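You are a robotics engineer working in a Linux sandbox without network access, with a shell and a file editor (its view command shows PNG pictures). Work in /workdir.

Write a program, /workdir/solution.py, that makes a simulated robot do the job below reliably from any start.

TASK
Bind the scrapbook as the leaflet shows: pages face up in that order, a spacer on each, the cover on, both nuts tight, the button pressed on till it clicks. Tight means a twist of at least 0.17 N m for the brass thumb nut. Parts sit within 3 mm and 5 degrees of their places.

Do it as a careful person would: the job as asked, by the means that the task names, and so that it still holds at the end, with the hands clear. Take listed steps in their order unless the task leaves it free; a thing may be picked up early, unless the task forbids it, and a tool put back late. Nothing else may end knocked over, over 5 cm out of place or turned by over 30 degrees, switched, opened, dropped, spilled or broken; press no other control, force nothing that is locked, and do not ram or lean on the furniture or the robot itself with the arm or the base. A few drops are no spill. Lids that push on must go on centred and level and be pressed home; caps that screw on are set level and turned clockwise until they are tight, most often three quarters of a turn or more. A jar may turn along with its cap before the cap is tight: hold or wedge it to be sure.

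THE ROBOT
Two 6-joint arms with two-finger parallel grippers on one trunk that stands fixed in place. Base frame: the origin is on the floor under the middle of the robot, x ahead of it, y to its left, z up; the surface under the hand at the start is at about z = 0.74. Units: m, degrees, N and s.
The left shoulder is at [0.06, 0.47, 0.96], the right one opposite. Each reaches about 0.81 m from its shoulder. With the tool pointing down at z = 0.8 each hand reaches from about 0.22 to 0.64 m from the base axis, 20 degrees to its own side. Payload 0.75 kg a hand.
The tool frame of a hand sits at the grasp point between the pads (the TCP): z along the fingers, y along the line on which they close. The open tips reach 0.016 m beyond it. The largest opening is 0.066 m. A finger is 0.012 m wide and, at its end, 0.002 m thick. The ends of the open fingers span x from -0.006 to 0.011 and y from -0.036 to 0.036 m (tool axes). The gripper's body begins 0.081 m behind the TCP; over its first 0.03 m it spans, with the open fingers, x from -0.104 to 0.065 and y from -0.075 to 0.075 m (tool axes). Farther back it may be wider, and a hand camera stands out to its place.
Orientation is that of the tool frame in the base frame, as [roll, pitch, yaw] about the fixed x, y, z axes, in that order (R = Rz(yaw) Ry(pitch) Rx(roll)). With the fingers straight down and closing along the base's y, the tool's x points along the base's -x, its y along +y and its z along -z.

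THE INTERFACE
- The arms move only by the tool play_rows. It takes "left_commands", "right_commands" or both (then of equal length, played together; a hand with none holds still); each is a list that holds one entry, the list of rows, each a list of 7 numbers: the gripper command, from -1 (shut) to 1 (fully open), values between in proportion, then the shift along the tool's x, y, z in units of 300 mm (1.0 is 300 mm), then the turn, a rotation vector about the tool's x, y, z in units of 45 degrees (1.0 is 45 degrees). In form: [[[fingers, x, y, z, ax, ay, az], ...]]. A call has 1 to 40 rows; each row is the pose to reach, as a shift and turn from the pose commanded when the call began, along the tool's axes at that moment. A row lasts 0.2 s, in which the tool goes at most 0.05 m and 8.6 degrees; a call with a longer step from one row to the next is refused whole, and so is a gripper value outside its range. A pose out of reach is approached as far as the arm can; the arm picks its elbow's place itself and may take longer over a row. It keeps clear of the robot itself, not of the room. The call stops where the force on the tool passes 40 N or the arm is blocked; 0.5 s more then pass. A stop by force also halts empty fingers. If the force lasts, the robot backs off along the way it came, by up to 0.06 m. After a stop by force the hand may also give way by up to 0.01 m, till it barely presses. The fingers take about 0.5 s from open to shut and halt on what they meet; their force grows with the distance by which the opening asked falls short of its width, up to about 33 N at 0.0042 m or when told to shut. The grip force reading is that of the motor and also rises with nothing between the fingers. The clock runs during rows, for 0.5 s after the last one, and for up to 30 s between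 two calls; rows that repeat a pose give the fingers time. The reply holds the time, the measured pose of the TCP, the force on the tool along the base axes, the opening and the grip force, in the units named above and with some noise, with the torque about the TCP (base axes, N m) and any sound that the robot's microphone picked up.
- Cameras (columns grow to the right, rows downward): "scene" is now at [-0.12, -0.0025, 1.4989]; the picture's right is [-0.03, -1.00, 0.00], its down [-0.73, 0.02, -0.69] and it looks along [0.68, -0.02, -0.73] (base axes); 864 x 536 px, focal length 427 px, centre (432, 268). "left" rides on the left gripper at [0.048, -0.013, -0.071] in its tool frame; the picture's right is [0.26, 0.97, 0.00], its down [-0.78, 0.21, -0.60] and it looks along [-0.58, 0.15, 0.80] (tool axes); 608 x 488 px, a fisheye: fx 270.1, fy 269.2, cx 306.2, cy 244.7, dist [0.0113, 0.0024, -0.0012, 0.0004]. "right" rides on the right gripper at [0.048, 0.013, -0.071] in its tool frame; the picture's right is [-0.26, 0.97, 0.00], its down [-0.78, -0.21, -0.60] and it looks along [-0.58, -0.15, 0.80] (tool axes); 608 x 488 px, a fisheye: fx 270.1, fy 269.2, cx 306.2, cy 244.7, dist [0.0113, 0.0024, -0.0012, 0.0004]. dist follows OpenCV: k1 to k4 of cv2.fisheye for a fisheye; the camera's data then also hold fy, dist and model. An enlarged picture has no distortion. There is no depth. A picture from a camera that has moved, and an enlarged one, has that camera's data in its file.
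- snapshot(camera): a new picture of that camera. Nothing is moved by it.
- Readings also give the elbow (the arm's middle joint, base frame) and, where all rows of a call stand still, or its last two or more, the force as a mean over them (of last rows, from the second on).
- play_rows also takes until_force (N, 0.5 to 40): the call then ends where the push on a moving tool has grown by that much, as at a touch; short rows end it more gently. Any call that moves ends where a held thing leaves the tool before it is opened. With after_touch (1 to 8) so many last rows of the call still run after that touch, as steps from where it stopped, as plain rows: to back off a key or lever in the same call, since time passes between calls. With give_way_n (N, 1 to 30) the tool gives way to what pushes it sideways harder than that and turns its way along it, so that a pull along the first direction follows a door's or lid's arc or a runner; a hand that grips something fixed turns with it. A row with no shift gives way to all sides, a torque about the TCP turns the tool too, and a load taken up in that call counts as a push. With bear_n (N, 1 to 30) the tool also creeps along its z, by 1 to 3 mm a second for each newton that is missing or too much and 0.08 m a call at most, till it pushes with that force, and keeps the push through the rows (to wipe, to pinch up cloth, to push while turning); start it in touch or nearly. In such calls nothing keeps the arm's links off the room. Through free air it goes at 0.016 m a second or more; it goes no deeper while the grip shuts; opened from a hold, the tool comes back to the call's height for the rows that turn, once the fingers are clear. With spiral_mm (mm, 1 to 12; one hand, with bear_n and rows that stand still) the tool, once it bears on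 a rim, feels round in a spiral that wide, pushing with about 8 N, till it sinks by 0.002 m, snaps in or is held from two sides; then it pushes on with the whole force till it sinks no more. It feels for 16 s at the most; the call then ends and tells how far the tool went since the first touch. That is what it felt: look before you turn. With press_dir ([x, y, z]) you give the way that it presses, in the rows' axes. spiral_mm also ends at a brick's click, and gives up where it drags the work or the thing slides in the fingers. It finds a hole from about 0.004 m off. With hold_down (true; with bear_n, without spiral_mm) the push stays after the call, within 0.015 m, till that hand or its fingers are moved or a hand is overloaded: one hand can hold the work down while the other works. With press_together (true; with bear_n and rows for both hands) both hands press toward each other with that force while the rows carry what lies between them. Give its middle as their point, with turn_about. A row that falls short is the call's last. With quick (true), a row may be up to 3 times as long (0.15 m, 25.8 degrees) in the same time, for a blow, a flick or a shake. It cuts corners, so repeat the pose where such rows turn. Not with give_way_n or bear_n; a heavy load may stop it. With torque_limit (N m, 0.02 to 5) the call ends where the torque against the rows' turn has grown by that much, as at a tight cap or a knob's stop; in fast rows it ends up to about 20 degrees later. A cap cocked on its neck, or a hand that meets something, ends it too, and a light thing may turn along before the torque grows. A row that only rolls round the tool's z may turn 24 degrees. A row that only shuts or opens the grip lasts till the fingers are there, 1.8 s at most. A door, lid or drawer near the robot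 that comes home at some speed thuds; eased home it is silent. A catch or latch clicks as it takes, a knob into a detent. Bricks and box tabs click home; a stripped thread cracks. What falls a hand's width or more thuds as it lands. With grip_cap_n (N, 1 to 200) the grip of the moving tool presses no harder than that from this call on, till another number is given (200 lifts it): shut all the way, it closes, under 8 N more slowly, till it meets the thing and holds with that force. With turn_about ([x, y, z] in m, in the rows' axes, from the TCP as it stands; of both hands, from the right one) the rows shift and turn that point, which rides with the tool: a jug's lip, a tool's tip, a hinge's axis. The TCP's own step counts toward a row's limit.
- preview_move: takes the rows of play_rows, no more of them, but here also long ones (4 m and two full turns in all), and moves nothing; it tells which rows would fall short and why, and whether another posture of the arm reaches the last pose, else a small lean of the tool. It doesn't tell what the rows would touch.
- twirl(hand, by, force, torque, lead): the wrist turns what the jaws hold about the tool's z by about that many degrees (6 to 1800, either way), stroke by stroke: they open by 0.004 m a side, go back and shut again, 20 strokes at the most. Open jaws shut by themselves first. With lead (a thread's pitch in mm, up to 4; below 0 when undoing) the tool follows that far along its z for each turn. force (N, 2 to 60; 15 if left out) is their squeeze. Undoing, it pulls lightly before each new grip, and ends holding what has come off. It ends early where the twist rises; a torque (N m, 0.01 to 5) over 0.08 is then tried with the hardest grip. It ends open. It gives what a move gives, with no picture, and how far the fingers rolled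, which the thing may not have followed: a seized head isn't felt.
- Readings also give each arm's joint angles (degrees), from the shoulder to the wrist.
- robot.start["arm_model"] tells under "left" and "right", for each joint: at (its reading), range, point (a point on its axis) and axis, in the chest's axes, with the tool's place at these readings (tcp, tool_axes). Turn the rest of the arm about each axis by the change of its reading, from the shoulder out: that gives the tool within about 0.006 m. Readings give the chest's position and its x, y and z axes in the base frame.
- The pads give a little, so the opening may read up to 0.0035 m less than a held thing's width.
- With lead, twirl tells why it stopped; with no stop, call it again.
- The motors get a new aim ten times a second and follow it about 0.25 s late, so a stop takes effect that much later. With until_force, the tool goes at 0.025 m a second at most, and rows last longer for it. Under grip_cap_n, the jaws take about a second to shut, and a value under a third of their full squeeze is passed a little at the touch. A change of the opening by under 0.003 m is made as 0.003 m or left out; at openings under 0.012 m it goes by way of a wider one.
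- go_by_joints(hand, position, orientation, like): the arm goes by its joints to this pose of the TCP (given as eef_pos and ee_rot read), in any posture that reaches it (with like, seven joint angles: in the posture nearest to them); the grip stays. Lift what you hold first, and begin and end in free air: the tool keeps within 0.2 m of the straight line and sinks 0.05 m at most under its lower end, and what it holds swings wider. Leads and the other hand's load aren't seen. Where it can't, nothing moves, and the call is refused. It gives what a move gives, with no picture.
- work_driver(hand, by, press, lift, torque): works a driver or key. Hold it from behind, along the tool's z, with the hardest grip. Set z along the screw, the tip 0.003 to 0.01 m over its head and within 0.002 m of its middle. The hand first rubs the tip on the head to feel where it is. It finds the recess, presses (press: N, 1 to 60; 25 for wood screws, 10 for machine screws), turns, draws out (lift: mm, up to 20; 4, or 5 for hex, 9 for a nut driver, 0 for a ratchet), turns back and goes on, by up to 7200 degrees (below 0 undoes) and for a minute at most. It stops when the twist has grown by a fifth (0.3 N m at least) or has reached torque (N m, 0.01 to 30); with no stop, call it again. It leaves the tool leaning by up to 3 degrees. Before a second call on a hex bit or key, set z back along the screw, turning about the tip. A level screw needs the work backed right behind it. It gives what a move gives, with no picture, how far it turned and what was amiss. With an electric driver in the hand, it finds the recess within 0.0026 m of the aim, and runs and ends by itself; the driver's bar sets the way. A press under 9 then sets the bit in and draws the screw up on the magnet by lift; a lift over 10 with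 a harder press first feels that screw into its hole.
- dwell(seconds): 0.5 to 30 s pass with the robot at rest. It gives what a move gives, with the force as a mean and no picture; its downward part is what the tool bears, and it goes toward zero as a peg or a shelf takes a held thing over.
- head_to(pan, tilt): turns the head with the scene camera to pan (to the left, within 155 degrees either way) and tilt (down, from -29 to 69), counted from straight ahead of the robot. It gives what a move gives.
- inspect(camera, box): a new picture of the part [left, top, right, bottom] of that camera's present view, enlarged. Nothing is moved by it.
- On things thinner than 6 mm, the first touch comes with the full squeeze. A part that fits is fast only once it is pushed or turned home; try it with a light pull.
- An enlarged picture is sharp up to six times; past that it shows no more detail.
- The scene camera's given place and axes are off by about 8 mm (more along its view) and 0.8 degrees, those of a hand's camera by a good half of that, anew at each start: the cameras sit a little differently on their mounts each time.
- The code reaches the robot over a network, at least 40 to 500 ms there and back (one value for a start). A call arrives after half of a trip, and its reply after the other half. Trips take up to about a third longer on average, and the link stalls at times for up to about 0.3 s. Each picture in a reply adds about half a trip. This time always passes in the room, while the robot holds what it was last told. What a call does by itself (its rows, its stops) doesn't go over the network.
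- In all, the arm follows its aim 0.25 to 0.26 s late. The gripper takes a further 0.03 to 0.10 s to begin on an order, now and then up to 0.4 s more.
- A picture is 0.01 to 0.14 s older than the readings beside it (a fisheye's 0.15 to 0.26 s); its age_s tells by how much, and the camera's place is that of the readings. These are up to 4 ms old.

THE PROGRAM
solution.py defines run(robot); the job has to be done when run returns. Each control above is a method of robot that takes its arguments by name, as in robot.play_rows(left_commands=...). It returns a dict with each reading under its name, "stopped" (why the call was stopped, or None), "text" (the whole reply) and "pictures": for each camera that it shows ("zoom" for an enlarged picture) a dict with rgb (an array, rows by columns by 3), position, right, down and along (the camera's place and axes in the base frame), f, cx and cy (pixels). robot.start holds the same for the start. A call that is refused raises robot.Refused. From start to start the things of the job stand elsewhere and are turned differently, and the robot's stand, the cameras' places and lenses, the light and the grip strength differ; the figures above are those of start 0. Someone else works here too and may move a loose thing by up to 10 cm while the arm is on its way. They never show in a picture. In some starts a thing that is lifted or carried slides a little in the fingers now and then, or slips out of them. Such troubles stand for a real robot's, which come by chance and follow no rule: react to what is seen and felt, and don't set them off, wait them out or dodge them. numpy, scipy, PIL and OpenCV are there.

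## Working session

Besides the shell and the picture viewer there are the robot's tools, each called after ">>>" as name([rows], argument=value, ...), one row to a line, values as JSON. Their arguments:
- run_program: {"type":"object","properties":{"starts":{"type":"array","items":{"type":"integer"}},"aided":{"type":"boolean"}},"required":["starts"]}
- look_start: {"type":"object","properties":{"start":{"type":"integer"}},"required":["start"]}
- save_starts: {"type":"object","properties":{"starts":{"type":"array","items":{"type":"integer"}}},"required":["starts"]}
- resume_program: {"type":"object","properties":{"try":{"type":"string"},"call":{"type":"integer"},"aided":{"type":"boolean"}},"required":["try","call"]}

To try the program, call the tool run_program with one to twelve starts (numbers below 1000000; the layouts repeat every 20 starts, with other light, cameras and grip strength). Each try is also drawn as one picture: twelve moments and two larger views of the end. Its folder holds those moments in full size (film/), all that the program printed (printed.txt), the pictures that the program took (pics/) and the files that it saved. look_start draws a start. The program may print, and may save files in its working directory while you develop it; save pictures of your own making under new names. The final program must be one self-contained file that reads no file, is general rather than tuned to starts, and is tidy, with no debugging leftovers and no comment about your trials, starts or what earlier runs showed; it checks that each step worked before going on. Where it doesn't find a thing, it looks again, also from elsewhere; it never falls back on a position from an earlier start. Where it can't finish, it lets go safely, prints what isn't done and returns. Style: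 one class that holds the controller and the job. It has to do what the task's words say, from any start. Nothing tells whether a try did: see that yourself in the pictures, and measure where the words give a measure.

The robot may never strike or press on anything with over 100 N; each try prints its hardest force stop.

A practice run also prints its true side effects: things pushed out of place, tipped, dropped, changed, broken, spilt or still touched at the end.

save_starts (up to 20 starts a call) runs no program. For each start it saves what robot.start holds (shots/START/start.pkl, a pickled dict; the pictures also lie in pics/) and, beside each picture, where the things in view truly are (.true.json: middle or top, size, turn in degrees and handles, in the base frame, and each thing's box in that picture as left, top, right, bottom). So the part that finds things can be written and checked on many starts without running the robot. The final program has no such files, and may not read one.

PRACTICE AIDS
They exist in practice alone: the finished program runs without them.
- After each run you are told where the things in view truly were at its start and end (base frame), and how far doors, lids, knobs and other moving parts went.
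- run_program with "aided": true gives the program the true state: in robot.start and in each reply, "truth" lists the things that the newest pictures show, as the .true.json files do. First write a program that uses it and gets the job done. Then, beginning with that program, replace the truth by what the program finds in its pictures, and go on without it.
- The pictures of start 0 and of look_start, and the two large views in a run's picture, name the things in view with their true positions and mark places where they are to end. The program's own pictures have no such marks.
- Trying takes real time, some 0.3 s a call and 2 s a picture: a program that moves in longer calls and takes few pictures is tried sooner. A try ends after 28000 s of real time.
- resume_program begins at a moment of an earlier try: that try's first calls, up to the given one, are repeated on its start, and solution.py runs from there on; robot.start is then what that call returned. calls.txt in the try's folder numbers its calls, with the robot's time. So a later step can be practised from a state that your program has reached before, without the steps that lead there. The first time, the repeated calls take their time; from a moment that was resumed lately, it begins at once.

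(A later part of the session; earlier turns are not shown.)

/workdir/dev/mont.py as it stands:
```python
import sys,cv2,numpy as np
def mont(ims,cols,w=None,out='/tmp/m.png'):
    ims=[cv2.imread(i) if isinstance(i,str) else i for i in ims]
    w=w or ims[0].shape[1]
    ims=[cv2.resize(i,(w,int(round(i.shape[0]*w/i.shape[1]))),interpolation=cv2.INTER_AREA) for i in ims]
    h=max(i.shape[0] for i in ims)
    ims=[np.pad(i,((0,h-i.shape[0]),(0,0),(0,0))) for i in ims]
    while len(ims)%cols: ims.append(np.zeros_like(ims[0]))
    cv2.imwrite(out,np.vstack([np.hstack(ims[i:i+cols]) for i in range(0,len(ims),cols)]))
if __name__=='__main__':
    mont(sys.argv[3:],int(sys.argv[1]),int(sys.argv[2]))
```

```bash
cd /workdir && cat src/20_calib.py src/25_plan.py src/30_control.py
```

```text
# ---------------------------------------------------------------- calibration of an arm and its camera

ERROR_SPREAD = np.r_[np.full(6, 2.0 * DEG), np.full(3, 0.012), np.full(3, 1.0 * DEG), np.full(3, 0.003),
                     np.full(3, 0.6 * DEG)]
MARK_SPREAD = spread_of(0.7, 0.2, 0.1, 0.2)
UNMODELLED = spread_of(0.3, 0.3, 0.1, 0.1)


def root_of(matrix):
    values, vectors = np.linalg.eigh(matrix)
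    return vectors * np.sqrt(np.maximum(values, 0))


def doubt(arm, q, at):
    """Twists by which a thing at that pose may seem off in the arm's picture, as far as the arm is calibrated."""
    camera = true_camera(arm, q)
    slopes = np.array([twist_of(inverse(at) @ camera @ inverse(true_camera(arm, q, arm.errors + 1e-5 * unit)) @ at)
                       for unit in np.eye(len(arm.errors))]).T / 1e-5
    return root_of(slopes @ arm.covariance @ slopes.T + np.diag(spread_of(1.5, 1.5, 0.3, 0.3) ** 2))


def plain(view):
    """The view without fine patterns and weak edges, for a wide search."""
    rgb = cv2.medianBlur(view.rgb.astype(np.uint8), 11).astype(np.float32)
    return Record(**{**vars(view), 'colour': 0.35 * cv2.GaussianBlur(rgb, (0, 0), 1.0) @ CONTRAST})


def sightings_in(view, arm, marks):
    """How the marks (kind and pose of things at rest) lie before the hand's camera."""
    middle = view.frame @ pose((0, 0, 0.15))
    model = np.vstack([placed(MODELS[kind][MODELS[kind][:, 11] > 0], inverse(middle) @ at) for kind, at in marks])
    whole = fit(plain(view), model, middle, doubt(arm, arm.q, middle), tries=300)
    sightings = []
    for index, (kind, at) in enumerate(marks):
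        found = fit(view, MODELS[kind], whole.at @ inverse(middle) @ at, spread_of(1.5, 1.5, 1, 1), tries=10)
        if kind != 'board' and found.share > 0.7 and found.count > 50:
            covariance = np.linalg.inv(found.information + np.eye(6)) + np.diag(UNMODELLED ** 2)
            sightings.append(Record(q=arm.q.copy(), mark=index, seen=inverse(view.frame) @ found.at,
                                    weight=root_of(np.linalg.inv(covariance)).T))
    return sightings


def calibrate(arm, marks):
    """Fits the arm's errors to its sightings; gives the typical miss that is left, in deviations."""
    used = sorted({sighting.mark for sighting in arm.sightings})
    count = len(ERROR_SPREAD)

    def misses(state):
        places = {index: marks[index][1] @ step(MARK_SPREAD * shift)
                  for index, shift in zip(used, state[count:].reshape(-1, 6))}
        cameras = {tuple(s.q): s.q for s in arm.sightings}
        cameras = {key: true_camera(arm, q, state[:count] * ERROR_SPREAD) for key, q in cameras.items()}
        rows = np.array([s.weight @ twist_of(inverse(cameras[tuple(s.q)] @ s.seen) @ places[s.mark])
                         for s in arm.sightings])
        rows /= (1 + (rows ** 2).sum(axis=1, keepdims=True) / 30) ** 0.25
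        return np.r_[rows.ravel(), state]

    result = least_squares(misses, np.r_[arm.errors / ERROR_SPREAD, np.zeros(6 * len(used))], method='lm', ftol=1e-4)
    arm.errors = result.x[:count] * ERROR_SPREAD
    arm.covariance = np.linalg.inv(result.jac.T @ result.jac)[:count, :count] * np.outer(ERROR_SPREAD, ERROR_SPREAD)
    return np.sqrt(np.mean(result.fun[:6 * len(arm.sightings)] ** 2))


# ---------------------------------------------------------------- grasps and free room

PAD = 0.004
WRIST = 0.20
EASY_REACH, FULL_REACH = 0.545, 0.585
# Sheets are taken by their raised decoration: its middle, its width and the turn of its flats.
HANDLES = {'green': (0.012, 0, 0.054, 0), 'red': (0.012, 0.008, 0.042, 0), 'blue': (0.012, 0, 0.048, 0),
           'yellow': (0.012, -0.007, 0.034, 0), 'pink': (0.012, 0, 0.039, -22.5), 'cover': (0.010, 0.016, 0.052, 0)}
WIDTHS = {name: handle[2] for name, handle in HANDLES.items()} | {'spacer': SPACER[1], 'nut': NUT[0], 'button': BUTTON[0]}
# The box round each kind of part: its size and the height of its middle in the part's frame.
BOXES = dict.fromkeys(SHEETS, ((*SHEET[:2], 0.018), -0.001)) | {
    'spacer': (SPACER, 0), 'nut': ((0.021, 0.021, NUT[1]), -NUT[1] / 2), 'button': ((0.023, 0.023, BUTTON[1]), -BUTTON[1] / 2)}
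# The robot's own stand, the pegs on the board and the place of the frame that holds the back cover.
STAND = (pose((0.0, 0, 0.73)), (0.354, 1.4, 0.2))
PEGS = ((-0.085, 0.0), (-0.085, 0.06))
FRAME = flat((0.06, 0, SHEET[2]), -np.pi / 2)


def box_of(kind, at):
    size, middle = BOXES[kind]
    return at @ pose((0, 0, middle)), size


def corners_of(box):
    frame, size = box
    return carry(frame, np.array([(x, y, z) for z in (-0.5, 0.5) for x, y in oblong(1, 1)]) * size)


def clearance(points, boxes):
    """The least distance from the points to the boxes; below zero where one lies inside."""
    least = 1.0
    for frame, size in boxes:
        beyond = np.abs((points - frame[:3, 3]) @ frame[:3, :3]) - np.array(size) / 2
        least = min(least, (np.linalg.norm(np.maximum(beyond, 0), axis=1) + np.minimum(beyond.max(axis=1), 0)).min())
    return least


def hand_points(opening):
    """Points on the fingers, the gripper's body and its camera, in the tool frame."""
    heights = np.array([0, 0.004, 0.008, 0.013, 0.02, 0.03, 0.04, 0.05, 0.065, 0.08])
    back, front, thick = (np.interp(heights, np.array(FINGER)[:, 0], column) for column in np.array(FINGER)[:, 1:].T)
    fingers = [np.c_[back + (front - back) * across, side * (opening / 2 + thick * out), TIP - heights]
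               for across in (0, 0.5, 1) for out in (0, 0.5, 1) for side in (-1, 1)]
    body = grid(0.169, 0.15, -0.02, 6) - (0, 0, 0.081)
    camera = grid(0.0, 0.06, 0.064, 3) - (0, 0, 0.058)
    return np.vstack([*fingers, body, camera])


def stretch(arm, tool):
    """The distance from the shoulder to the wrist."""
    return np.linalg.norm(carry(tool, (0, 0, -WRIST)) - arm.base[:3, 3])


def strain(arm, tool):
    """A cost that grows as the arm nears its full reach or the wrist the end of its roll; infinite beyond."""
    outward = tool[:2, 3] - arm.base[:2, 3]
    roll = abs(wrapped(np.arctan2(tool[1, 1], tool[0, 1]) - np.pi / 2 - np.arctan2(outward[1], outward[0])))
    reach = stretch(arm, tool)
    if not 0.2 < reach < FULL_REACH or roll > 150 * DEG:
        return np.inf
    return 100 * max(0, reach - EASY_REACH) + 0.15 * roll


def upright(at):
    """A spacer's frame with the upper face on top."""
    return at if at[2, 2] >= 0 else at @ pose(turn=(np.pi, 0, 0))


def grasps(kind, flip):
    """Tool poses in the part's frame, each with a cost. With flip, a sheet may be taken from its far side too."""
    if kind == 'nut':
        return [(hand_down((0, 0, 0.003 - NUT[1] + TIP), yaw * DEG), 0) for yaw in range(0, 360, 15)]
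    if kind == 'button':
        spots = [(0, 0, 0.002 - BUTTON[1], yaw, 0) for yaw in range(0, 360, 15)]
    elif kind == 'spacer':
        spots = [(x * MM, 0, 0.0015 - SPACER[2] / 2, yaw, abs(x) / 12) for x in range(-24, 25, 8) for yaw in (0, 180)]
    else:
        x, y, _, turn = HANDLES[kind]
        spots = [(x, y, 0.0015, yaw + turn, 0) for yaw in ((90, 270) if flip else (90,))]
    return [(hand_down((x, y, z + 0.005 * np.sin(lean * DEG)), yaw * DEG, lean * DEG) @ pose((-PAD, 0, -TIP)), cost + lean / 20)
            for x, y, z, yaw, cost in spots for lean in ((0,) if kind == 'button' else (0, 12, 20, 27, 35))]


def best_grasp(arm, kind, at, boxes, flip=False):
    """The cheapest way for the arm to take the part; its cost is infinite if there is none."""
    best = Record(cost=np.inf)
    for opening in (WIDTHS[kind] + 0.014, WIDTHS[kind] + 0.008):
        points = hand_points(min(opening, OPEN))
        for grasp, cost in grasps(kind, flip):
            tool = at @ grasp
            cost += strain(arm, tool) + 60 * (WIDTHS[kind] + 0.014 - opening)
            if cost < best.cost:
                room = clearance(carry(tool, points), boxes)
                cost += 1000 * max(0, 0.004 - room) if room > -0.002 else np.inf
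                if cost < best.cost:
                    best = Record(cost=cost, tool=tool, opening=opening, arm=arm)
    return best


def table_room(view, board):
    """How far the table goes on beyond the board's near edge and beyond its left end."""
    rooms, steps = [], np.arange(0.012, 0.30, 0.002)
    for starts, way in (([(-BOARD[0] / 2, y, 0) for y in np.linspace(-0.42, 0.42, 15)], (-1, 0, 0)),
                        ([(x, BOARD[1] / 2, 0) for x in np.linspace(-0.05, 0.14, 9)], (0, 1, 0))):
        points = carry(board, np.array(starts)[:, None] + steps[:, None] * way - (0, 0, BOARD[2]))
        colours = np.log(sample(view.rgb, project(view, points.reshape(-1, 3)).reshape(len(starts), -1, 2)) + 10)
        profile = np.median(colours, axis=0)
        jumps = np.linalg.norm((profile[2:] - profile[:-2]) @ (CONTRAST * (1, 2, 2)), axis=1) > 0.15
        rooms.append(steps[np.argmax(jumps) + 1] if jumps.any() else steps[-1])
    return rooms


# ---------------------------------------------------------------- the controller and the job

OPEN = 0.066
TRAVEL = 0.905
PARK = (0.30, 0.47, 1.05)
# Where the hands look at the board from to calibrate: x, y (to the hand's own side), z, yaw and lean.
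LOOKOUTS = [(0.38, 0.27, 0.97, 0, 0), (0.42, 0.34, 0.89, 0, 0), (0.46, 0.28, 0.88, 0, 25), (0.43, 0.22, 0.88, 80, 0),
            (0.40, 0.22, 0.88, -10, -10), (0.43, 0.22, 0.88, -100, 0), (0.42, 0.12, 0.89, 0, 0),
            (0.42, 0.06, 0.89, -35, 22), (0.33, 0.05, 0.89, 20, 0)]


class Scrapbook:
    def __init__(self, robot):
        self.robot = robot
        self.arms = {hand: new_arm(robot.start, hand) for hand in HANDS}
        self.left, self.right = self.arms['left'], self.arms['right']
        self.note(robot.start)
        for arm in self.arms.values():
            arm.aim = arm.read
        self.scene = self.board = self.book = None
        self.parts, self.risers, self.stack = {}, [], 0.0

    def trace(self, *details):
        pass

    # ------------------------------------------------------------ moving

    def note(self, reply):
        self.reply = reply
        for hand, arm in self.arms.items():
            arm.read = read_pose(reply, hand)
            arm.q = solve(arm, arm.read, np.radians(reply[hand + '_joint angles'])[JOINTS])
            arm.gap = reply[hand + '_finger_gap']
            arm.force = np.array(reply.get(hand + '_mean force', reply[hand + '_wrist_force']))

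    def play(self, *paths, hold=3, **options):
        """Plays (arm, legs) paths together; a leg is an aim and the longest step to it. False if it was stopped."""
        tracks = []
        for arm, legs in paths:
            track = [arm.aim]
            for aim, pace in legs:
                change = twist_of(inverse(track[-1]) @ aim)
                count = int(np.ceil(max(np.linalg.norm(change[:3]) / pace, np.linalg.norm(change[3:]) / (8 * DEG), 0.5)))
                track += [between(track[-1], aim, (k + 1) / count) for k in range(count)]
            tracks.append(track[1:] or track)
        length = max(map(len, tracks)) + hold
        tracks = [track + track[-1:] * (length - len(track)) for track in tracks]
        for first in range(0, length, 40):
            rows = {arm.hand + '_commands': [[[2 * arm.opening / OPEN - 1, *map(float, twist_of(inverse(arm.aim) @ aim) / ROW)]
                                              for aim in track[first:first + 40]]]
                    for (arm, _), track in zip(paths, tracks)}
            self.note(self.robot.play_rows(**rows, **options))
            for (arm, _), track in zip(paths, tracks):
                arm.aim = self.aim_at(arm, arm.q) if self.reply['stopped'] else track[first:first + 40][-1]
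            if self.reply['stopped']:
                return False
        return True

    @staticmethod
    def aim_at(arm, q):
        """The command with which the arm, coming from above, rests at about these readings."""
        return chain(arm, q + arm.lag)[0]

    def aim_for(self, arm, goal):
        return self.aim_at(arm, posture_for(arm, goal))

    @staticmethod
    def tool(arm):
        return true_tool(arm, arm.q)

    def way_to(self, arm, goal):
        """Legs that rise clear of everything on the board, cross over and come down to the goal."""
        aim, legs = self.aim_for(arm, goal), []
        rise = TRAVEL - self.tool(arm)[2, 3]
        if rise > 0.02:
            legs.append((shifted(arm.aim, z=rise + 0.01), 0.02))
        if goal[2, 3] < TRAVEL - 0.02:
            legs.append((shifted(aim, z=TRAVEL - goal[2, 3]), 0.04))
        return legs + [(aim, 0.03)]

    def travel(self, arm, goal):
        return self.play((arm, self.way_to(arm, goal)))

    def park(self, *arms):
        paths = [(arm, self.way_to(arm, hand_down(np.multiply(PARK, (1, arm.side, 1))))) for arm in arms
                 if np.linalg.norm(arm.read[:3, 3] - np.multiply(PARK, (1, arm.side, 1))) > 0.06]
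        if paths:
            self.play(*paths)

    def miss(self, arm, goal, point):
        """By how much the point (tool frame) and the tool's axes are off the goal, in the base frame."""
        tool = self.tool(arm)
        return carry(goal, point) - carry(tool, point), twist_of(pose(turn=goal[:3, :3] @ tool[:3, :3].T))[3:]

    def settle(self, arm, goal, point=(0, 0, 0), within=0.0008, rounds=7):
        """Brings the tool to a goal in free air. The joints stick, so it comes in the same way anew after each correction."""
        aim = self.aim_for(arm, goal)
        outward = np.r_[goal[:2, 3] - arm.base[:2, 3], 0]
        outward /= np.linalg.norm(outward)
        start = 0.004 * outward + 0.007 * arm.side * np.cross((0, 0, 1), outward) + (0, 0, 0.035)
        for attempt in range(rounds):
            self.play((arm, [(shifted(aim, *start), 0.03), (shifted(aim, z=0.015), 0.012), (aim, 0.006)]), hold=2)
            shift, turn = self.miss(arm, goal, point)
            square = np.linalg.norm(turn) < (0.6 + 0.1 * attempt) * DEG
            if square and np.linalg.norm(shift[:2]) < within and abs(shift[2]) < 0.003:
                break
            pivot = carry(aim, point)
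            turn = np.zeros(3) if square else turn
            aim = pose(pivot + shift * (1 if attempt < 2 else 0.6), turn) @ pose(-pivot) @ aim
        arm.lag = solve(arm, arm.aim, arm.q) - arm.q
        return np.linalg.norm(shift[:2])

    def lower(self, arm, goal, point=(0, 0, 0), stride=0.015):
        """Goes down to a goal right under the tool, steering sideways. Gives the height that it could not go."""
        stalled = 0
        for _ in range(14):
            shift = self.miss(arm, goal, point)[0]
            if shift[2] > -0.0005 or stalled > 0.008:
                break
            down = max(shift[2] * (0.8 if shift[2] < -0.004 else 1), -stride)
            steer = np.clip(0.5 * shift[:2], -0.0015, 0.0015)
            if not self.play((arm, [(shifted(arm.aim, *steer, down), 0.004)]), hold=1):
                break
            stalled = max(0, stalled - down - (self.miss(arm, goal, point)[0][2] - shift[2]))
        return -self.miss(arm, goal, point)[0][2]

    def set_grip(self, arm, opening, **options):
        arm.opening = min(opening, OPEN)
        self.play((arm, []), hold=3, **options)

    # ------------------------------------------------------------ looking

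    def hand_view(self, arm):
        picture = self.robot.snapshot(camera=arm.hand)['pictures'][arm.hand]
        view = new_view(picture, true_camera(arm, arm.q))
        hide_fingers(view, self.tool(arm), arm.gap)
        return view

    def scene_view(self):
        """The work area, pieced together from enlarged pictures of the head's camera."""
        corners = project(self.scene, np.array([(x, y, BOARD_TOP) for x in (0.21, 0.68) for y in (-0.62, 0.76)]))
        height, width = self.scene.clear.shape
        tile = np.array([width // 3, height // 3])
        low, high = np.maximum(corners.min(axis=0), 0), np.minimum(corners.max(axis=0), (width, height))
        counts = np.ceil((high - low) / tile - 0.1).astype(int).clip(1, 3)
        low = np.clip((low + high - counts * tile) // 2, 0, (width, height) - counts * tile).astype(int)
        tiles = [[self.robot.inspect(camera='scene', box=[*map(int, corner), *map(int, corner + tile)])['pictures']['zoom']
                  for corner in (low + tile * (column, row) for column in range(counts[0]))] for row in range(counts[1])]
        rgb = np.vstack([np.hstack([picture['rgb'] for picture in row]) for row in tiles])
        return new_view(tiles[0][0], self.scene.frame, rgb)

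    def aim_head(self):
        self.note(self.robot.head_to(pan=0, tilt=48))
        picture = self.robot.snapshot(camera='scene')['pictures']['scene']
        self.scene = new_view(picture, camera_pose(picture))

    def survey(self):
        """Finds the board and the parts. The first time, the level board also sets the head's camera right."""
        self.park(self.left, self.right)
        view = self.scene_view()
        board = find_board(view)
        if board is None:
            raise Unfinished('the project board is not to be seen')
        if self.board is None:
            eye = view.frame[:3, 3]
            righting = pose(eye, flat((0, 0, 0), yaw_of(board))[:3, :3] @ board[:3, :3].T) @ pose(-eye)
            righting = shifted(righting, z=BOARD_TOP - (righting @ board)[2, 3])
            view.frame = self.scene.frame = righting @ view.frame
            board = righting @ board
        self.board = flat((*moved_to_height(view, board[:3, 3], BOARD_TOP)[:2], BOARD_TOP), yaw_of(board))
        self.book = self.board @ FRAME
        balance(view, self.board)
        self.parts = find_parts(view, self.board)
        self.parts['spacer'] = [upright(at) for at in self.parts['spacer']]
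        self.trace('survey', view)
        return view

    def calibrate_arms(self):
        """Learns where each tool and its camera truly are, from pictures of the things that the survey found."""
        marks = [('board', self.board)] + [(kind, flat(at[:3, 3] * (1, 1, 0) + (0, 0, height), yaw_of(at)))
                                           for kind, height in RESTING.items() for at in self.parts[kind]
                                           if tilt_of(at) < 3 * DEG and abs(at[2, 3] - height) < 0.004]
        for arm in self.arms.values():
            for x, y, z, yaw, lean in LOOKOUTS:
                self.travel(arm, hand_down((x, y * arm.side, z), yaw * arm.side * DEG, lean * DEG))
                arm.sightings += sightings_in(self.hand_view(arm), arm, marks)
                if arm.sightings:
                    arm.residue = calibrate(arm, marks)
            self.park(arm)
```

```bash
cd /workdir && cat src/40_job.py dev/hooks.py dev/mk.py dev/e8.py dev/lib.py
```

```text
    # ------------------------------------------------------------ taking and laying down

    def boxes(self, but=None):
        """What a hand or a part must keep clear of. The board and the table are set a little lower than they are."""
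        book = self.board @ FRAME
        boxes = [STAND, (pose((0.5, 0, TABLE_TOP - 0.053)), (1, 2, 0.1)), (self.board @ pose((0, 0, -0.0085)), BOARD),
                 (book, (0.162, 0.122, 0.001)), (book @ pose((0, 0, self.stack / 2)), (*SHEET[:2], self.stack + 0.016)),
                 (book @ pose((SPINE, 0, POST_TOP / 2)), (0.006, 2 * HOLE_OFFSET + 0.006, POST_TOP))]
        boxes += [(self.board @ pose((*peg, 0.004)), (0.005, 0.005, 0.008)) for peg in PEGS]
        return boxes + [box_of(kind, at) for kind, poses in self.parts.items() for at in poses if at is not but]

    def sight(self, view, kind, at):
        """The pose of a part that should lie about there, or None."""
        if kind in ('nut', 'button'):
            found = fit(view, MODELS[kind], at, spread_of(3, 1, 2, 0))
        elif kind == 'spacer':
            odd = tilt_of(at) > 6 * DEG
            guesses = [at @ pose(turn=(roll * DEG, 0, 0)) for roll in ((0, -12, 12) if odd else (0,))]
            found = best_fit(view, MODELS[kind], guesses, spread_of(4, 5, 8, 3) if odd else spread_of(2.5, 2, 1.5, 2), 80)
        else:
            found = fit(view, MODELS[kind], at, spread_of(2.5, 1.5, 1, 2))
        self.trace('sight', view, kind, at, found)
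        return found.at if found.share > 0.62 and found.count > 35 else None

    def take(self, grasp, kind, at, flip=False):
        """Picks the part up and gives its pose in the hand, or None where it is not there or did not come along."""
        arm, boxes = grasp.arm, self.boxes(but=at)
        arm.opening = OPEN
        self.play((arm, self.way_to(arm, shifted(grasp.tool, z=0.065))), hold=0)
        for _ in range(3):
            self.settle(arm, shifted(grasp.tool, z=0.028), within=0.001 if kind == 'nut' else 0.0015)
            self.play((arm, []), hold=0)
            at = self.sight(self.hand_view(arm), kind, at)
            if at is None:
                return None
            planned, grasp = grasp, best_grasp(arm, kind, at, boxes, flip)
            if grasp.cost == np.inf:
                return None
            change = twist_of(inverse(planned.tool) @ grasp.tool)
            if np.linalg.norm(change[:2]) < 0.002 and np.linalg.norm(change[3:]) < 2 * DEG:
                break
        self.set_grip(arm, grasp.opening)
        short = self.lower(arm, grasp.tool)
        self.trace('lowered', arm, grasp.tool)
        if short < 0.003:
            held = inverse(self.tool(arm)) @ at
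            self.set_grip(arm, 0)
            self.trace('shut', arm, grasp.tool)
            if self.holds(arm, kind):
                self.play((arm, [(shifted(arm.aim, z=0.03), 0.01), (shifted(arm.aim, z=0.06), 0.02)]), hold=0)
                if self.holds(arm, kind):
                    return shifted(held, y=-(held @ inverse(inverse(grasp.tool) @ at))[1, 3])
        self.let_go(arm, grasp.opening)
        return None

    @staticmethod
    def holds(arm, kind):
        return -0.006 < arm.gap - WIDTHS[kind] < 0.004

    def let_go(self, arm, opening):
        self.set_grip(arm, opening)
        self.play((arm, [(shifted(arm.aim, z=0.03), 0.01), (shifted(arm.aim, z=0.06), 0.02)]), hold=0)

    def in_hand(self, view, arm, kind, held):
        """How the held part sits in the hand now, or None where it is not to be seen there."""
        tool = self.tool(arm)
        for spread in (spread_of(1.5, 1, 1.5, 1.5), spread_of(4, 3, 6, 6)):
            found = fit(view, MODELS[kind], tool @ held, spread * (1, 1, 1, 1, 1, kind not in ('nut', 'button')), 80)
            self.trace('held', view, kind, tool @ held, found)
            if found.share > 0.65 and found.count > 25:
                return inverse(tool) @ found.at
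        return None

    def free_place(self, arm, kind, held, board):
        """Where on the board the arm can lay the held part so that the left hand, with the board there, gets it best."""
        size, middle = BOXES[kind]
        margin = np.array((0.012, 0.03, 0) if kind == 'spacer' else (0.012, 0.012, 0))
        height = SHEET[2] if kind in SHEETS else size[2] / 2 - middle
        boxes = self.boxes()[3:] + [box_of('cover', self.board @ riser) for riser in self.risers]
        outline = grid(*(size + margin)[:2], count=17)
        grasp = min(grasps(kind, False), key=lambda pair: pair[1])[0]
        places = []
        for x in np.arange(-0.12, 0.121, 0.01):
            for y in np.arange(-0.40, 0.401, 0.01):
                for yaw in range(0, 360, 30):
                    place = flat((x, y, height), yaw * DEG)
                    cost = strain(arm, self.board @ place @ inverse(held))
                    if cost < np.inf and over(np.eye(4), BOARD, corners_of(box_of(kind, place)), 0.008).all():
                        taken = board @ place @ grasp
                        places.append((cost + min(strain(self.left, taken), 20) + 3 * stretch(self.left, taken), place))
        for _, place in sorted(places, key=lambda pair: pair[0]):
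            at = self.board @ place
            if (clearance(carry(at, outline) * (1, 1, 0) + (0, 0, BOARD_TOP + 0.003), boxes) > 0
                    and clearance(carry(at @ inverse(held), hand_points(WIDTHS[kind] + 0.01)), self.boxes()) > 0.002):
                return at
        raise Unfinished(f'there is no room on the board to lay down the {NAMES[kind]}')

    def lay_down(self, arm, kind, held, board=None):
        """Lays the held part on a free place of the board; gives that place, or None if the part was lost."""
        at = self.free_place(arm, kind, held, self.board if board is None else board)
        self.play((arm, self.way_to(arm, shifted(at @ inverse(held), z=0.065))))
        held = self.in_hand(self.hand_view(arm), arm, kind, held) if self.holds(arm, kind) else None
        if held is None:
            return None
        goal = at @ inverse(held)
        self.settle(arm, shifted(goal, z=0.028), held[:3, 3], within=0.002)
        self.lower(arm, shifted(goal, z=0.001), held[:3, 3])
        self.let_go(arm, WIDTHS[kind] + 0.01)
        self.parts[kind].append(at)
        return at

    def forget(self, kind, at):
        self.parts[kind] = [other for other in self.parts[kind] if other is not at]

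    def fetch(self, kind):
        """Gets a part of that kind into the left hand and gives its pose there. The right hand passes on what lies too far."""
        for _ in range(8):
            choices = [(best_grasp(arm, kind, at, self.boxes(but=at), flip=arm is self.right), at)
                       for at in self.parts[kind] for arm in self.arms.values()]
            grasp, at = min(choices, key=lambda pair: pair[0].cost + 3.5 * (pair[0].arm is self.right),
                            default=(Record(cost=np.inf), None))
            if grasp.cost < np.inf:
                arm = grasp.arm
                self.park(self.right if arm is self.left else self.left)
                held = self.take(grasp, kind, at, flip=arm is self.right)
                if held is not None:
                    self.forget(kind, at)
                    if arm is self.left:
                        return held
                    if self.lay_down(arm, kind, held) is not None:
                        continue
            self.survey()
        raise Unfinished(f'the {NAMES[kind]} could not be picked up')

    # ------------------------------------------------------------ the board

    def touch_end(self, arm):
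        """Brings the shut fingers, their flat backs upright, down beside the board's end on the arm's side."""
        boxes = self.boxes()[3:]
        tools = [self.board @ hand_down((x, arm.side * (BOARD[1] / 2 + 0.008), 0.003 - BOARD[2]), -arm.side * np.pi / 2, 10 * DEG)
                 @ pose((0, 0, -TIP)) for x in sorted(np.arange(-0.1, 0.11, 0.005), key=abs)]
        tool = max(tools, key=lambda tool: min(0.02, clearance(carry(tool, hand_points(0)), boxes[:2] + boxes[-len(self.parts['spacer']) or len(boxes):])))
        arm.opening = 0
        self.play((arm, self.way_to(arm, shifted(tool, z=0.07))), hold=0)
        self.settle(arm, shifted(tool, z=0.035), within=0.002)
        if self.lower(arm, tool) > 0.003:
            raise Unfinished('the fingers do not get down beside the board')
        return self.tool(arm)[:3, 3] - (0, arm.side * 0.007, 0)

    def leave_end(self, arm):
        lean = (arm.aim @ inverse(self.aim_at(arm, arm.q)))[1, 3]
        slack = self.aim_at(arm, arm.q)
        self.play((arm, [(slack, 0.01), (shifted(slack, y=arm.side * 0.012), 0.006), (shifted(slack, y=arm.side * 0.012, z=0.08), 0.02)]), hold=0)

    def push_board(self, distance):
        """Pushes the board along y with the hand at the end that it moves away from."""
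        arm = self.right if distance > 0 else self.left
        goal = self.touch_end(arm) + (0, distance, 0)
        for _ in range(int(abs(distance) / 0.02) + 8):
            miss = goal - self.tool(arm)[:3, 3]
            if miss[1] * np.sign(distance) < 0.004:
                break
            stride = np.clip(miss * (0.6, 1, 0.5), (-0.006, -0.03, -0.002), (0.006, 0.03, 0))
            self.play((arm, [(shifted(arm.aim, *stride), 0.005)]), hold=0)
            self.trace('push', arm, pose(goal))
        self.leave_end(arm)

    def draw_board(self, distance):
        """Moves the board along x, pinched by its ends between the two hands."""
        arms = self.left, self.right
        goals = [self.touch_end(arm) + (distance, 0, 0) for arm in arms]
        for _ in range(int(abs(distance) / 0.015) + 8):
            misses = [goal - self.tool(arm)[:3, 3] for arm, goal in zip(arms, goals)]
            if max(miss[0] * np.sign(distance) for miss in misses) < 0.005:
                break
            paths = []
            for arm, miss in zip(arms, misses):
                pinch = -arm.side * 0.03 - (arm.aim[1, 3] - self.aim_at(arm, arm.q)[1, 3])
                pinched = shifted(arm.aim, y=pinch)
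                paths.append((arm, [(pinched, 0.005), (shifted(pinched, x=np.clip(miss[0], -0.02, 0.02)), 0.003)]))
            self.play(*paths, hold=0)
            for arm, goal in zip(arms, goals):
                self.trace('draw', arm, pose(goal))
        self.play(*[(arm, [(self.aim_at(arm, arm.q), 0.006)]) for arm in arms], hold=0)
        for arm in arms:
            self.leave_end(arm)

    def move_board(self, place):
        """Slides the board, with all that lies on it, to that place."""
        for axis, move in ((0, self.draw_board), (1, self.push_board)):
            for _ in range(3):
                distance = place[axis] - self.board[axis, 3]
                if abs(distance) < 0.018:
                    break
                move(distance)
                self.survey()

    # ------------------------------------------------------------ the book

    def see_posts(self, view, spread):
        """Updates the back cover's pose from its posts. False where they are not to be seen."""
        model = posts_model(min(self.stack + 0.002, POST_TOP - 0.012))
        found = fit(view, model, self.book, spread_of(spread, 0.2, 0.15, spread / 2))
        self.trace('posts', view, model, self.book, found)
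        if found.share > 0.7 and found.count >= 20:
            self.book = found.at
        return self.book is found.at

    def thread(self, kind, held):
        """Lowers the held sheet or spacer over the posts and leaves it on the stack. False if that did not work."""
        arm = self.left
        if kind == 'spacer':
            seat = flat((SPINE, 0, self.stack + SPACER[2] / 2), np.pi / 2)
            if (self.book @ seat @ inverse(held))[:3, 0] @ self.book[:3, 1] > 0:
                seat = seat @ pose(turn=(0, 0, np.pi))
            thickness, holes = SPACER[2], np.zeros(3)
        else:
            seat, thickness, holes = pose((0, 0, self.stack + SHEET[2])), SHEET[2], np.array((SPINE, 0, 0))
        above = POST_TOP - self.stack

        def goal(height):
            return self.book @ pose((0, 0, height)) @ seat @ inverse(held)

        self.play((arm, self.way_to(arm, shifted(goal(above + 0.04), 0.03, -0.028))), hold=0)
        self.play((arm, [(self.aim_for(arm, shifted(goal(above + 0.018), 0.03, -0.028)), 0.008)]))
        view = self.hand_view(arm)
        held = self.in_hand(view, arm, kind, held) if self.holds(arm, kind) else None
        if held is None:
            return False
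        hide(view, corners_of((self.tool(arm) @ held, (*BOXES[kind][0][:2] + np.array(0.003), 0.008))))
        if not self.see_posts(view, 2):
            return False
        for _ in range(3):
            self.settle(arm, goal(above + 0.010), carry(held, holes), within=0.0006)
            self.play((arm, []), hold=0)
            self.trace('settled', arm, goal(above + 0.010), carry(held, holes))
            before, held = held, self.in_hand(self.hand_view(arm), arm, kind, held)
            if held is None:
                return False
            if np.linalg.norm((carry(held, holes) - carry(before, holes))[:2]) < 0.0007:
                break
        self.lower(arm, goal(above + 0.002), carry(held, holes))
        self.trace('at tips', arm, goal(above + 0.002), carry(held, holes))
        self.lower(arm, goal(max(above - 0.013, 0.001)), carry(held, holes), stride=0.008)
        self.trace('threaded', arm, goal(max(above - 0.013, 0.001)), carry(held, holes))
        self.in_hand(self.hand_view(arm), arm, kind, held)
        self.lower(arm, goal(0.001), carry(held, holes))
        self.trace('seated', arm, goal(0.001), carry(held, holes))
        self.let_go(arm, WIDTHS[kind] + 0.012)
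        arm.opening = OPEN
        self.play((arm, [(self.aim_for(arm, shifted(goal(max(above, 0.02) + 0.025), 0.01, 0.0)), 0.02)]))
        view = self.hand_view(arm)
        found = self.sight(view, kind, self.book @ seat)
        self.stack += thickness
        self.see_posts(view, 1)
        return found is not None


import pickle,base64,zlib,traceback,time
np.set_printoptions(precision=1,suppress=True,linewidth=200)
OUT=open('out.txt','w')
def log(*a): print(*a,file=OUT,flush=True)
class Wrap:
    def __init__(s,r): s.r=r;s.start=r.start;s.Refused=r.Refused;s.n=0;s.truth=r.start.get('truth');s.t=0
    def __getattr__(s,k):
        f=getattr(s.r,k)
        def g(**kw):
            rep=f(**kw);s.n+=1;s.t=rep.get('t',s.t)
            if rep.get('truth'): s.truth=rep['truth']
            if rep.get('stopped'): log('  STOP',s.n,k,rep['stopped'])
            return rep
        return g
def state_of(j): return {k:v for k,v in vars(j).items() if k not in('robot','reply')}
def save(j,name): pickle.dump((j.robot.n,state_of(j)),open(name+'.ckpt','wb'));log('checkpoint',name,j.robot.n,'t',j.robot.t)
def restore(j,text):
    n,st=pickle.loads(zlib.decompress(base64.b64decode(text)));vars(j).update(st);j.robot.n=n
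    if j.scene is not None: j.scene.clear=np.ones((536,864),np.uint8)
def show(j,arm,tag=''):
    t=j.tool(arm);log(tag,arm.hand[0],'tool',t[:3,3]*1e3,'aim-read',(arm.aim[:3,3]-arm.read[:3,3])*1e3,'tilt',t[:2,2]/DEG,'F',arm.force,'gap %.1f'%(arm.gap*1e3))
def resumed(robot,cls=None):
    cls=cls or Dev;j=cls.__new__(cls);j.robot=Wrap(robot);j.reply=robot.start;restore(j,STATE);return j
def drawn(view,items,scale=1):
    im=np.ascontiguousarray(view.rgb[...,::-1].astype(np.uint8));im[view.clear==0]=im[view.clear==0]*.75+np.array([40,0,0])
    for m,at in items:
        p,n=visible_edges(view,m,at)
        if len(p):
            for u in project(view,carry(at,p)): cv2.circle(im,tuple(np.rint(u*16).astype(int).tolist()),10,(255,255,0),-1,cv2.LINE_AA,4)
    return im
class Dev(Scrapbook):
    def trace(j,tag,*a):
        n=j.robot.n
        if tag=='survey':
            cv2.imwrite('d%03d_survey.jpg'%n,drawn(a[0],[(MODELS['board'],j.board)]+[(MODELS[k],at) for k,v in j.parts.items() for at in v]))
            log(n,'survey t %.0f'%j.robot.t,j.board[:2,3]*1e3,'%.1f'%(yaw_of(j.board)/DEG),''.join(k[:2]+str(len(v))+' ' for k,v in j.parts.items()))
        elif tag in('sight','held','posts'):
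            view,kind,at,f=a;m=MODELS[kind] if isinstance(kind,str) else kind;name=kind if isinstance(kind,str) else ''
            cv2.imwrite('d%03d_%s%s.jpg'%(n,tag,name),drawn(view,[(m,f.at)]),[cv2.IMWRITE_JPEG_QUALITY,92])
            pickle.dump((dict(frame=view.frame,clear=view.clear,focal=view.focal,centre=view.centre,dist=view.dist),m,at),open('d%03d_%s%s.pkl'%(n,tag,name),'wb')) if KEEP else None
            log(n,' ',tag,name,'sh %.2f n %d'%(f.share,f.count),'at',f.at[:3,3]*1e3,'d',(f.at[:3,3]-at[:3,3])*1e3,twist_of(pose(turn=f.at[:3,:3]@at[:3,:3].T))[3:]/DEG)
        elif isinstance(a[0],Record):
            arm=a[0];sh,tu=j.miss(arm,a[1],a[2] if len(a)>2 else (0,0,0))
            log(n,' ',tag,arm.hand[0],'miss',sh*1e3,tu/DEG if tag not in('push','draw') else (arm.aim[:3,3]-arm.read[:3,3])*1e3,'F',arm.force.round(),'gap %.1f D %.0f'%(arm.gap*1e3,stretch(arm,j.tool(arm))*1e3))
        else: log(n,' ',tag,*a)
KEEP=False
import sys,glob,pickle,zlib,base64
from types import SimpleNamespace
s=''.join(open(f).read() for f in sorted(glob.glob('/workdir/src/*.py')))
if len(sys.argv)>1:
    s+=open('/workdir/dev/hooks.py').read()
    st=None
    if len(sys.argv)>2:
        n,d=pickle.load(open(sys.argv[2],'rb'))
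        if d.get('scene') is not None: d['scene'].rgb=d['scene'].colour=d['scene'].clear=None
        st=base64.b64encode(zlib.compress(pickle.dumps((n,d)))).decode();print('resume at call',n)
    s+='STATE=%r\n'%st+open(sys.argv[1]).read()
open('/workdir/solution.py','w').write(s);compile(s,'s','exec')
def run(robot):
    j=Dev(Wrap(robot))
    j.park(j.left,j.right);j.aim_head();v=j.survey();room=table_room(v,j.board);log('room',room)
    j.risers=[inverse(j.board)@j.parts[n][0] for n in SHEETS];j.home=j.board[:2,3].copy()
    j.calibrate_arms()
    for a in j.arms.values(): log(a.hand,a.residue,len(a.sightings),a.errors[:6]/DEG,a.errors[6:9]*1e3,a.errors[12:15]*1e3)
    save(j,'cal')
    j.move_board((max(j.board[0,3]-room[0]-.02,.425),min(j.board[1,3]+room[1]+.01,.24)))
    save(j,'moved')
    for k in ('green','spacer','red','spacer'):
        held=j.fetch(k);log('thread',k,j.thread(k,held))
    j.survey();save(j,'four')
import glob,pickle,sys,time
sys.path.insert(0,'/workdir/dev')
for f in sorted(glob.glob('/workdir/src/*.py')): exec(compile(open(f).read(),f,'exec'))
from mont import mont
np.set_printoptions(precision=2,suppress=True,linewidth=170)
def draw(view,items,scale=1,box=None,mask=False):
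    im=np.ascontiguousarray(view.rgb[...,::-1].astype(np.uint8))
    if mask: im[view.clear==0]=im[view.clear==0]//2+np.array([90,0,0],np.uint8)
    x0,y0=0,0
    if box is not None: x0,y0=max(0,int(box[0])),max(0,int(box[1]));im=im[y0:int(box[3]),x0:int(box[2])]
    im=cv2.resize(im,None,fx=scale,fy=scale,interpolation=cv2.INTER_CUBIC)
    for m,at in items:
        p,n=visible_edges(view,m,at)
        if len(p)==0: continue
        for u in (project(view,carry(at,p))-(x0,y0)+.5)*scale-.5: cv2.circle(im,tuple(np.rint(u*16).astype(int).tolist()),14,(255,255,0),-1,cv2.LINE_AA,4)
    return im
def truth_of(tr,name): return [t for t in tr if name in t['name']]
```

View /workdir/start0/pics/000_scene.png

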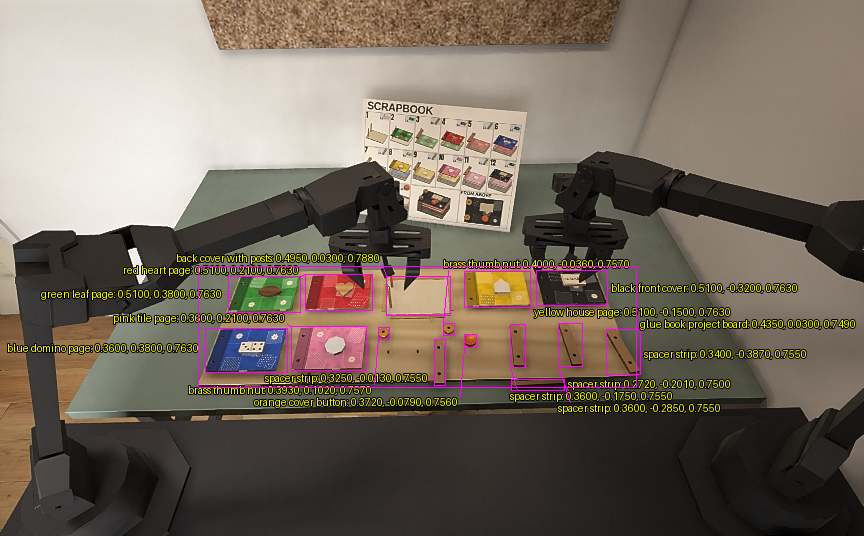

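```bash
cd /workdir && ls runs/019_start43 runs/019_start43/pics | head -70; cat runs/019_start43/out.txt | cut -c1-200 | head -90
```

```text
runs/019_start43:
cal.ckpt
calls.txt
d006_survey.jpg
d067_survey.jpg
d096_survey.jpg
d110_survey.jpg
d129_survey.jpg
film
film.png
moved.ckpt
out.txt
pics
printed.txt
solution.py

runs/019_start43/pics:
000_left.json
000_left.png
000_right.json
000_right.png
000_scene.json
000_scene.png
004_scene.json
004_scene.png
005_zoom.json
005_zoom.png
006_zoom.json
006_zoom.png
007_zoom.json
007_zoom.png
009_left.json
009_left.png
012_left.json
012_left.png
014_left.json
014_left.png
017_left.json
017_left.png
019_left.json
019_left.png
022_left.json
022_left.png
024_left.json
024_left.png
027_left.json
027_left.png
029_left.json
029_left.png
033_right.json
033_right.png
036_right.json
036_right.png
038_right.json
038_right.png
041_right.json
041_right.png
043_right.json
043_right.png
046_right.json
046_right.png
049_right.json
049_right.png
051_right.json
051_right.png
054_right.json
054_right.png
084_zoom.json
084_zoom.png
085_zoom.json
6 survey t 5 [472.1  29.5] 0.2 gr1 re1 bl1 ye1 pi1 co1 nu2 bu1 sp5 
room [np.float64(0.044), np.float64(0.23800000000000002)]
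left 0.4012261366129623 44 [-0.2 -0.   0.4 -0.2 -0.2 -0.6] [-13.1  -2.6   2.3] [ 0.1 -2.6  4.1]
right 0.8247776937972012 54 [-0.2 -0.  -0.3  1.1 -1.5 -3.3] [-17.9  -2.8  -0.8] [ 5.4  1.4 -3.3]
checkpoint cal 44 t 83.4
58   draw l miss [-39.   -2.9  -0.2] [-11.4 -22.1  -1.1] F [15. 11.  0.] gap 0.0 D 396
58   draw r miss [-40.1   2.8   0.4] [-15.8  25.4  -4.2] F [14. -9.  2.] gap 0.0 D 401
59   draw l miss [-19.3  -1.6  -0.4] [-11.8 -25.3  -1.2] F [14. 12.  1.] gap 0.0 D 376
59   draw r miss [-23.4   4.3   0.4] [-19.1  31.1  -4.2] F [ 16. -10.   1.] gap 0.0 D 383
60   draw l miss [-0.3 -0.3 -0.6] [-12.2 -25.4  -1.4] F [14. 13. -0.] gap 0.0 D 357
60   draw r miss [-4.2  5.4  0.6] [-19.8  30.6  -4.1] F [ 16. -13.   1.] gap 0.0 D 364
67 survey t 127 [436.7  26.8] 0.7 gr1 re1 bl1 ye1 pi1 co1 nu2 bu0 sp0 
74   push r miss [  0.5 216.5   1.2] [-3.8 24.3 -4.4] F [-10. -12.  11.] gap 0.0 D 383
75   push r miss [ -2.5 212.3   1.5] [-6.6 50.3 -4.1] F [ -8. -17.   3.] gap 0.0 D 387
  STOP 76 play_rows stopped in row 5 (right hand): the arm was blocked (hand on something outside); the commanded pose is now the measured one
76   push r miss [ -6.5 203.1   1.4] [-4.4 -1.1 -5.2] F [-1.  0.  0.] gap 0.0 D 390
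77   push r miss [ -6.2 203.    1.5] [-8.1 28.9 -5.1] F [ -4. -12.   5.] gap 0.0 D 390
78   push r miss [ -7.7 195.6   0.9] [-13.3  51.7  -5.7] F [-11. -21.  21.] gap 0.0 D 392
79   push r miss [ -8.  166.4  -0.2] [-18.3  53.1  -6.7] F [ -8. -21.  17.] gap 0.0 D 397
  STOP 80 play_rows stopped in row 7 (right hand): the arm was blocked (hand on something outside); the commanded pose is now the measured one
80   push r miss [ -9.2 149.5  -0.6] [-4.1 -1.6 -5.4] F [ 3.  1. -0.] gap 0.0 D 401
81   push r miss [ -8.3 147.4  -0.6] [-8.8 26.4 -5.7] F [ -9. -12.   7.] gap 0.0 D 401
82   push r miss [-10.7 139.5  -1.1] [-16.3  48.7  -6.5] F [ -9. -23.  15.] gap 0.0 D 406
  STOP 83 play_rows stopped in row 7 (right hand): the arm was blocked (hand on something outside); the commanded pose is now the measured one
83   push r miss [-14.  120.7  -1.2] [-3.9 -1.9 -5.6] F [2. 0. 0.] gap 0.0 D 414
84   push r miss [-13.6 120.1  -1.1] [-9.6 27.7 -6.2] F [-10. -14.   5.] gap 0.0 D 414
85   push r miss [-17.2 114.5  -1.5] [-19.4  52.3  -7.2] F [-15. -24.  15.] gap 0.0 D 421
  STOP 86 play_rows stopped in row 7 (right hand): the arm was blocked (hand on something outside); the commanded pose is now the measured one
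86   push r miss [-22.4  95.2  -2.2] [-3.7 -2.1 -5.8] F [4. 2. 0.] gap 0.0 D 432
87   push r miss [-21.3  94.7  -2. ] [-8.7 27.5 -6.7] F [-10. -13.   5.] gap 0.0 D 433
88   push r miss [-25.6  89.5  -2.2] [-19.1  52.5  -8. ] F [-16. -25.  15.] gap 0.0 D 441
89   push r miss [-24.5  48.8  -3. ] [-24.3  42.2  -9.7] F [ -6. -18.   8.] gap 0.0 D 454
90   push r miss [-30.1  37.9  -3.1] [-36.1  61.5 -11.4] F [-13. -29.  20.] gap 0.0 D 467
  STOP 91 play_rows stopped in row 3 (right hand): the force on the tool passed its limit at 40 N (the readings are from after the stop); the commanded pose is now the measured one
91   push r miss [-32.6  35.1  -3.1] [-3.2 -2.5 -6.3] F [ 5.  2. -1.] gap 0.0 D 470
96 survey t 180 [442.6 266.3] 1.2 gr1 re1 bl1 ye1 pi1 co1 nu2 bu1 sp5 
103   push l miss [  4.9 -21.4   0.7] [  6.7 -13.4   8.5] F [ 7. 12.  1.] gap 0.0 D 446
104   push l miss [ 4.6 -4.3  0.6] [  9.3 -17.7   8.5] F [ 3. 10.  5.] gap 0.0 D 437
105   push l miss [1.8 2.9 0.4] [  9.3 -14.7   8.3] F [ 1.  6. -2.] gap 0.0 D 437
110 survey t 205 [444. 272.] 1.2 gr1 re1 bl1 ye1 pi1 co1 nu2 bu1 sp5 
116   push l miss [  1.5 -33.1   4.3] [  5.6 -17.7  14. ] F [15. 17. -8.] gap 0.0 D 454
  STOP 117 play_rows stopped in row 7 (left hand): the force on the tool passed its limit at 40 N (the readings are from after the stop); the commanded pose is now the measured one
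117   push l miss [  2.3 -33.4   3.4] [2.9 3.  6.5] F [-2. -1. -0.] gap 0.0 D 446
118   push l miss [  4.4 -32.4   4.2] [  6.4 -26.    7.3] F [ 14.  20. -10.] gap 0.0 D 436
  STOP 119 play_rows stopped in row 6 (left hand): the force on the tool passed its limit at 40 N (the readings are from after the stop); the commanded pose is now the measured one
119   push l miss [  6.  -32.7   3.7] [3.2 2.8 6.6] F [-2. -1. -0.] gap 0.0 D 430
120   push l miss [  7.7 -31.8   4. ] [  8.4 -26.3   6.9] F [10. 18. -8.] gap 0.0 D 421
  STOP 121 play_rows stopped in row 7 (left hand): the force on the tool passed its limit at 40 N (the readings are from after the stop); the commanded pose is now the measured one
121   push l miss [  8.8 -32.2   3.3] [3.4 2.6 6.6] F [ 1.  0. -1.] gap 0.0 D 414
122   push l miss [ 10.2 -30.8   3.5] [ 10.1 -26.1   6.8] F [10. 17. -7.] gap 0.0 D 407
123   push l miss [ 11.  -30.2   2.9] [ 17.  -55.5   6.2] F [ 13.  30. -16.] gap 0.0 D 401
  STOP 124 play_rows stopped in row 3 (left hand): the force on the tool passed its limit at 40 N (the readings are from after the stop); the commanded pose is now the measured one
124   push l miss [ 11.8 -31.1   2.9] [3.7 2.4 6.7] F [-1. -0. -0.] gap 0.0 D 400
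129 survey t 239 [442.7 269.4] 1.1 gr1 re1 bl1 ye1 pi1 co1 nu2 bu1 sp5 
checkpoint moved 129 t 239.0
```

```bash
cd /workdir && rm -f /tmp/m.png; python3 dev/mont.py 1 1700 runs/019_start43/d006_survey.jpg runs/019_start43/d067_survey.jpg runs/019_start43/d096_survey.jpg runs/019_start43/d129_survey.jpg; cat runs/019_start43/printed.txt | head -30
```

```text
Traceback (most recent call last):
  File "solution.py", line 1276, in run
    held=j.fetch(k);log('thread',k,j.thread(k,held))
  File "solution.py", line 1080, in fetch
    grasp, at = min(choices, key=lambda pair: pair[0].cost + 3.5 * (pair[0].arm is self.right),
                ~~~^^^^^^^^^^^^^^^^^^^^^^^^^^^^^^^^^^^^^^^^^^^^^^^^^^^^^^^^^^^^^^^^^^^^^^^^^^^^
  File "solution.py", line 1080, in <lambda>
    grasp, at = min(choices, key=lambda pair: pair[0].cost + 3.5 * (pair[0].arm is self.right),
                                                                    ^^^^^^^^^^^
AttributeError: 'types.SimpleNamespace' object has no attribute 'arm'
```

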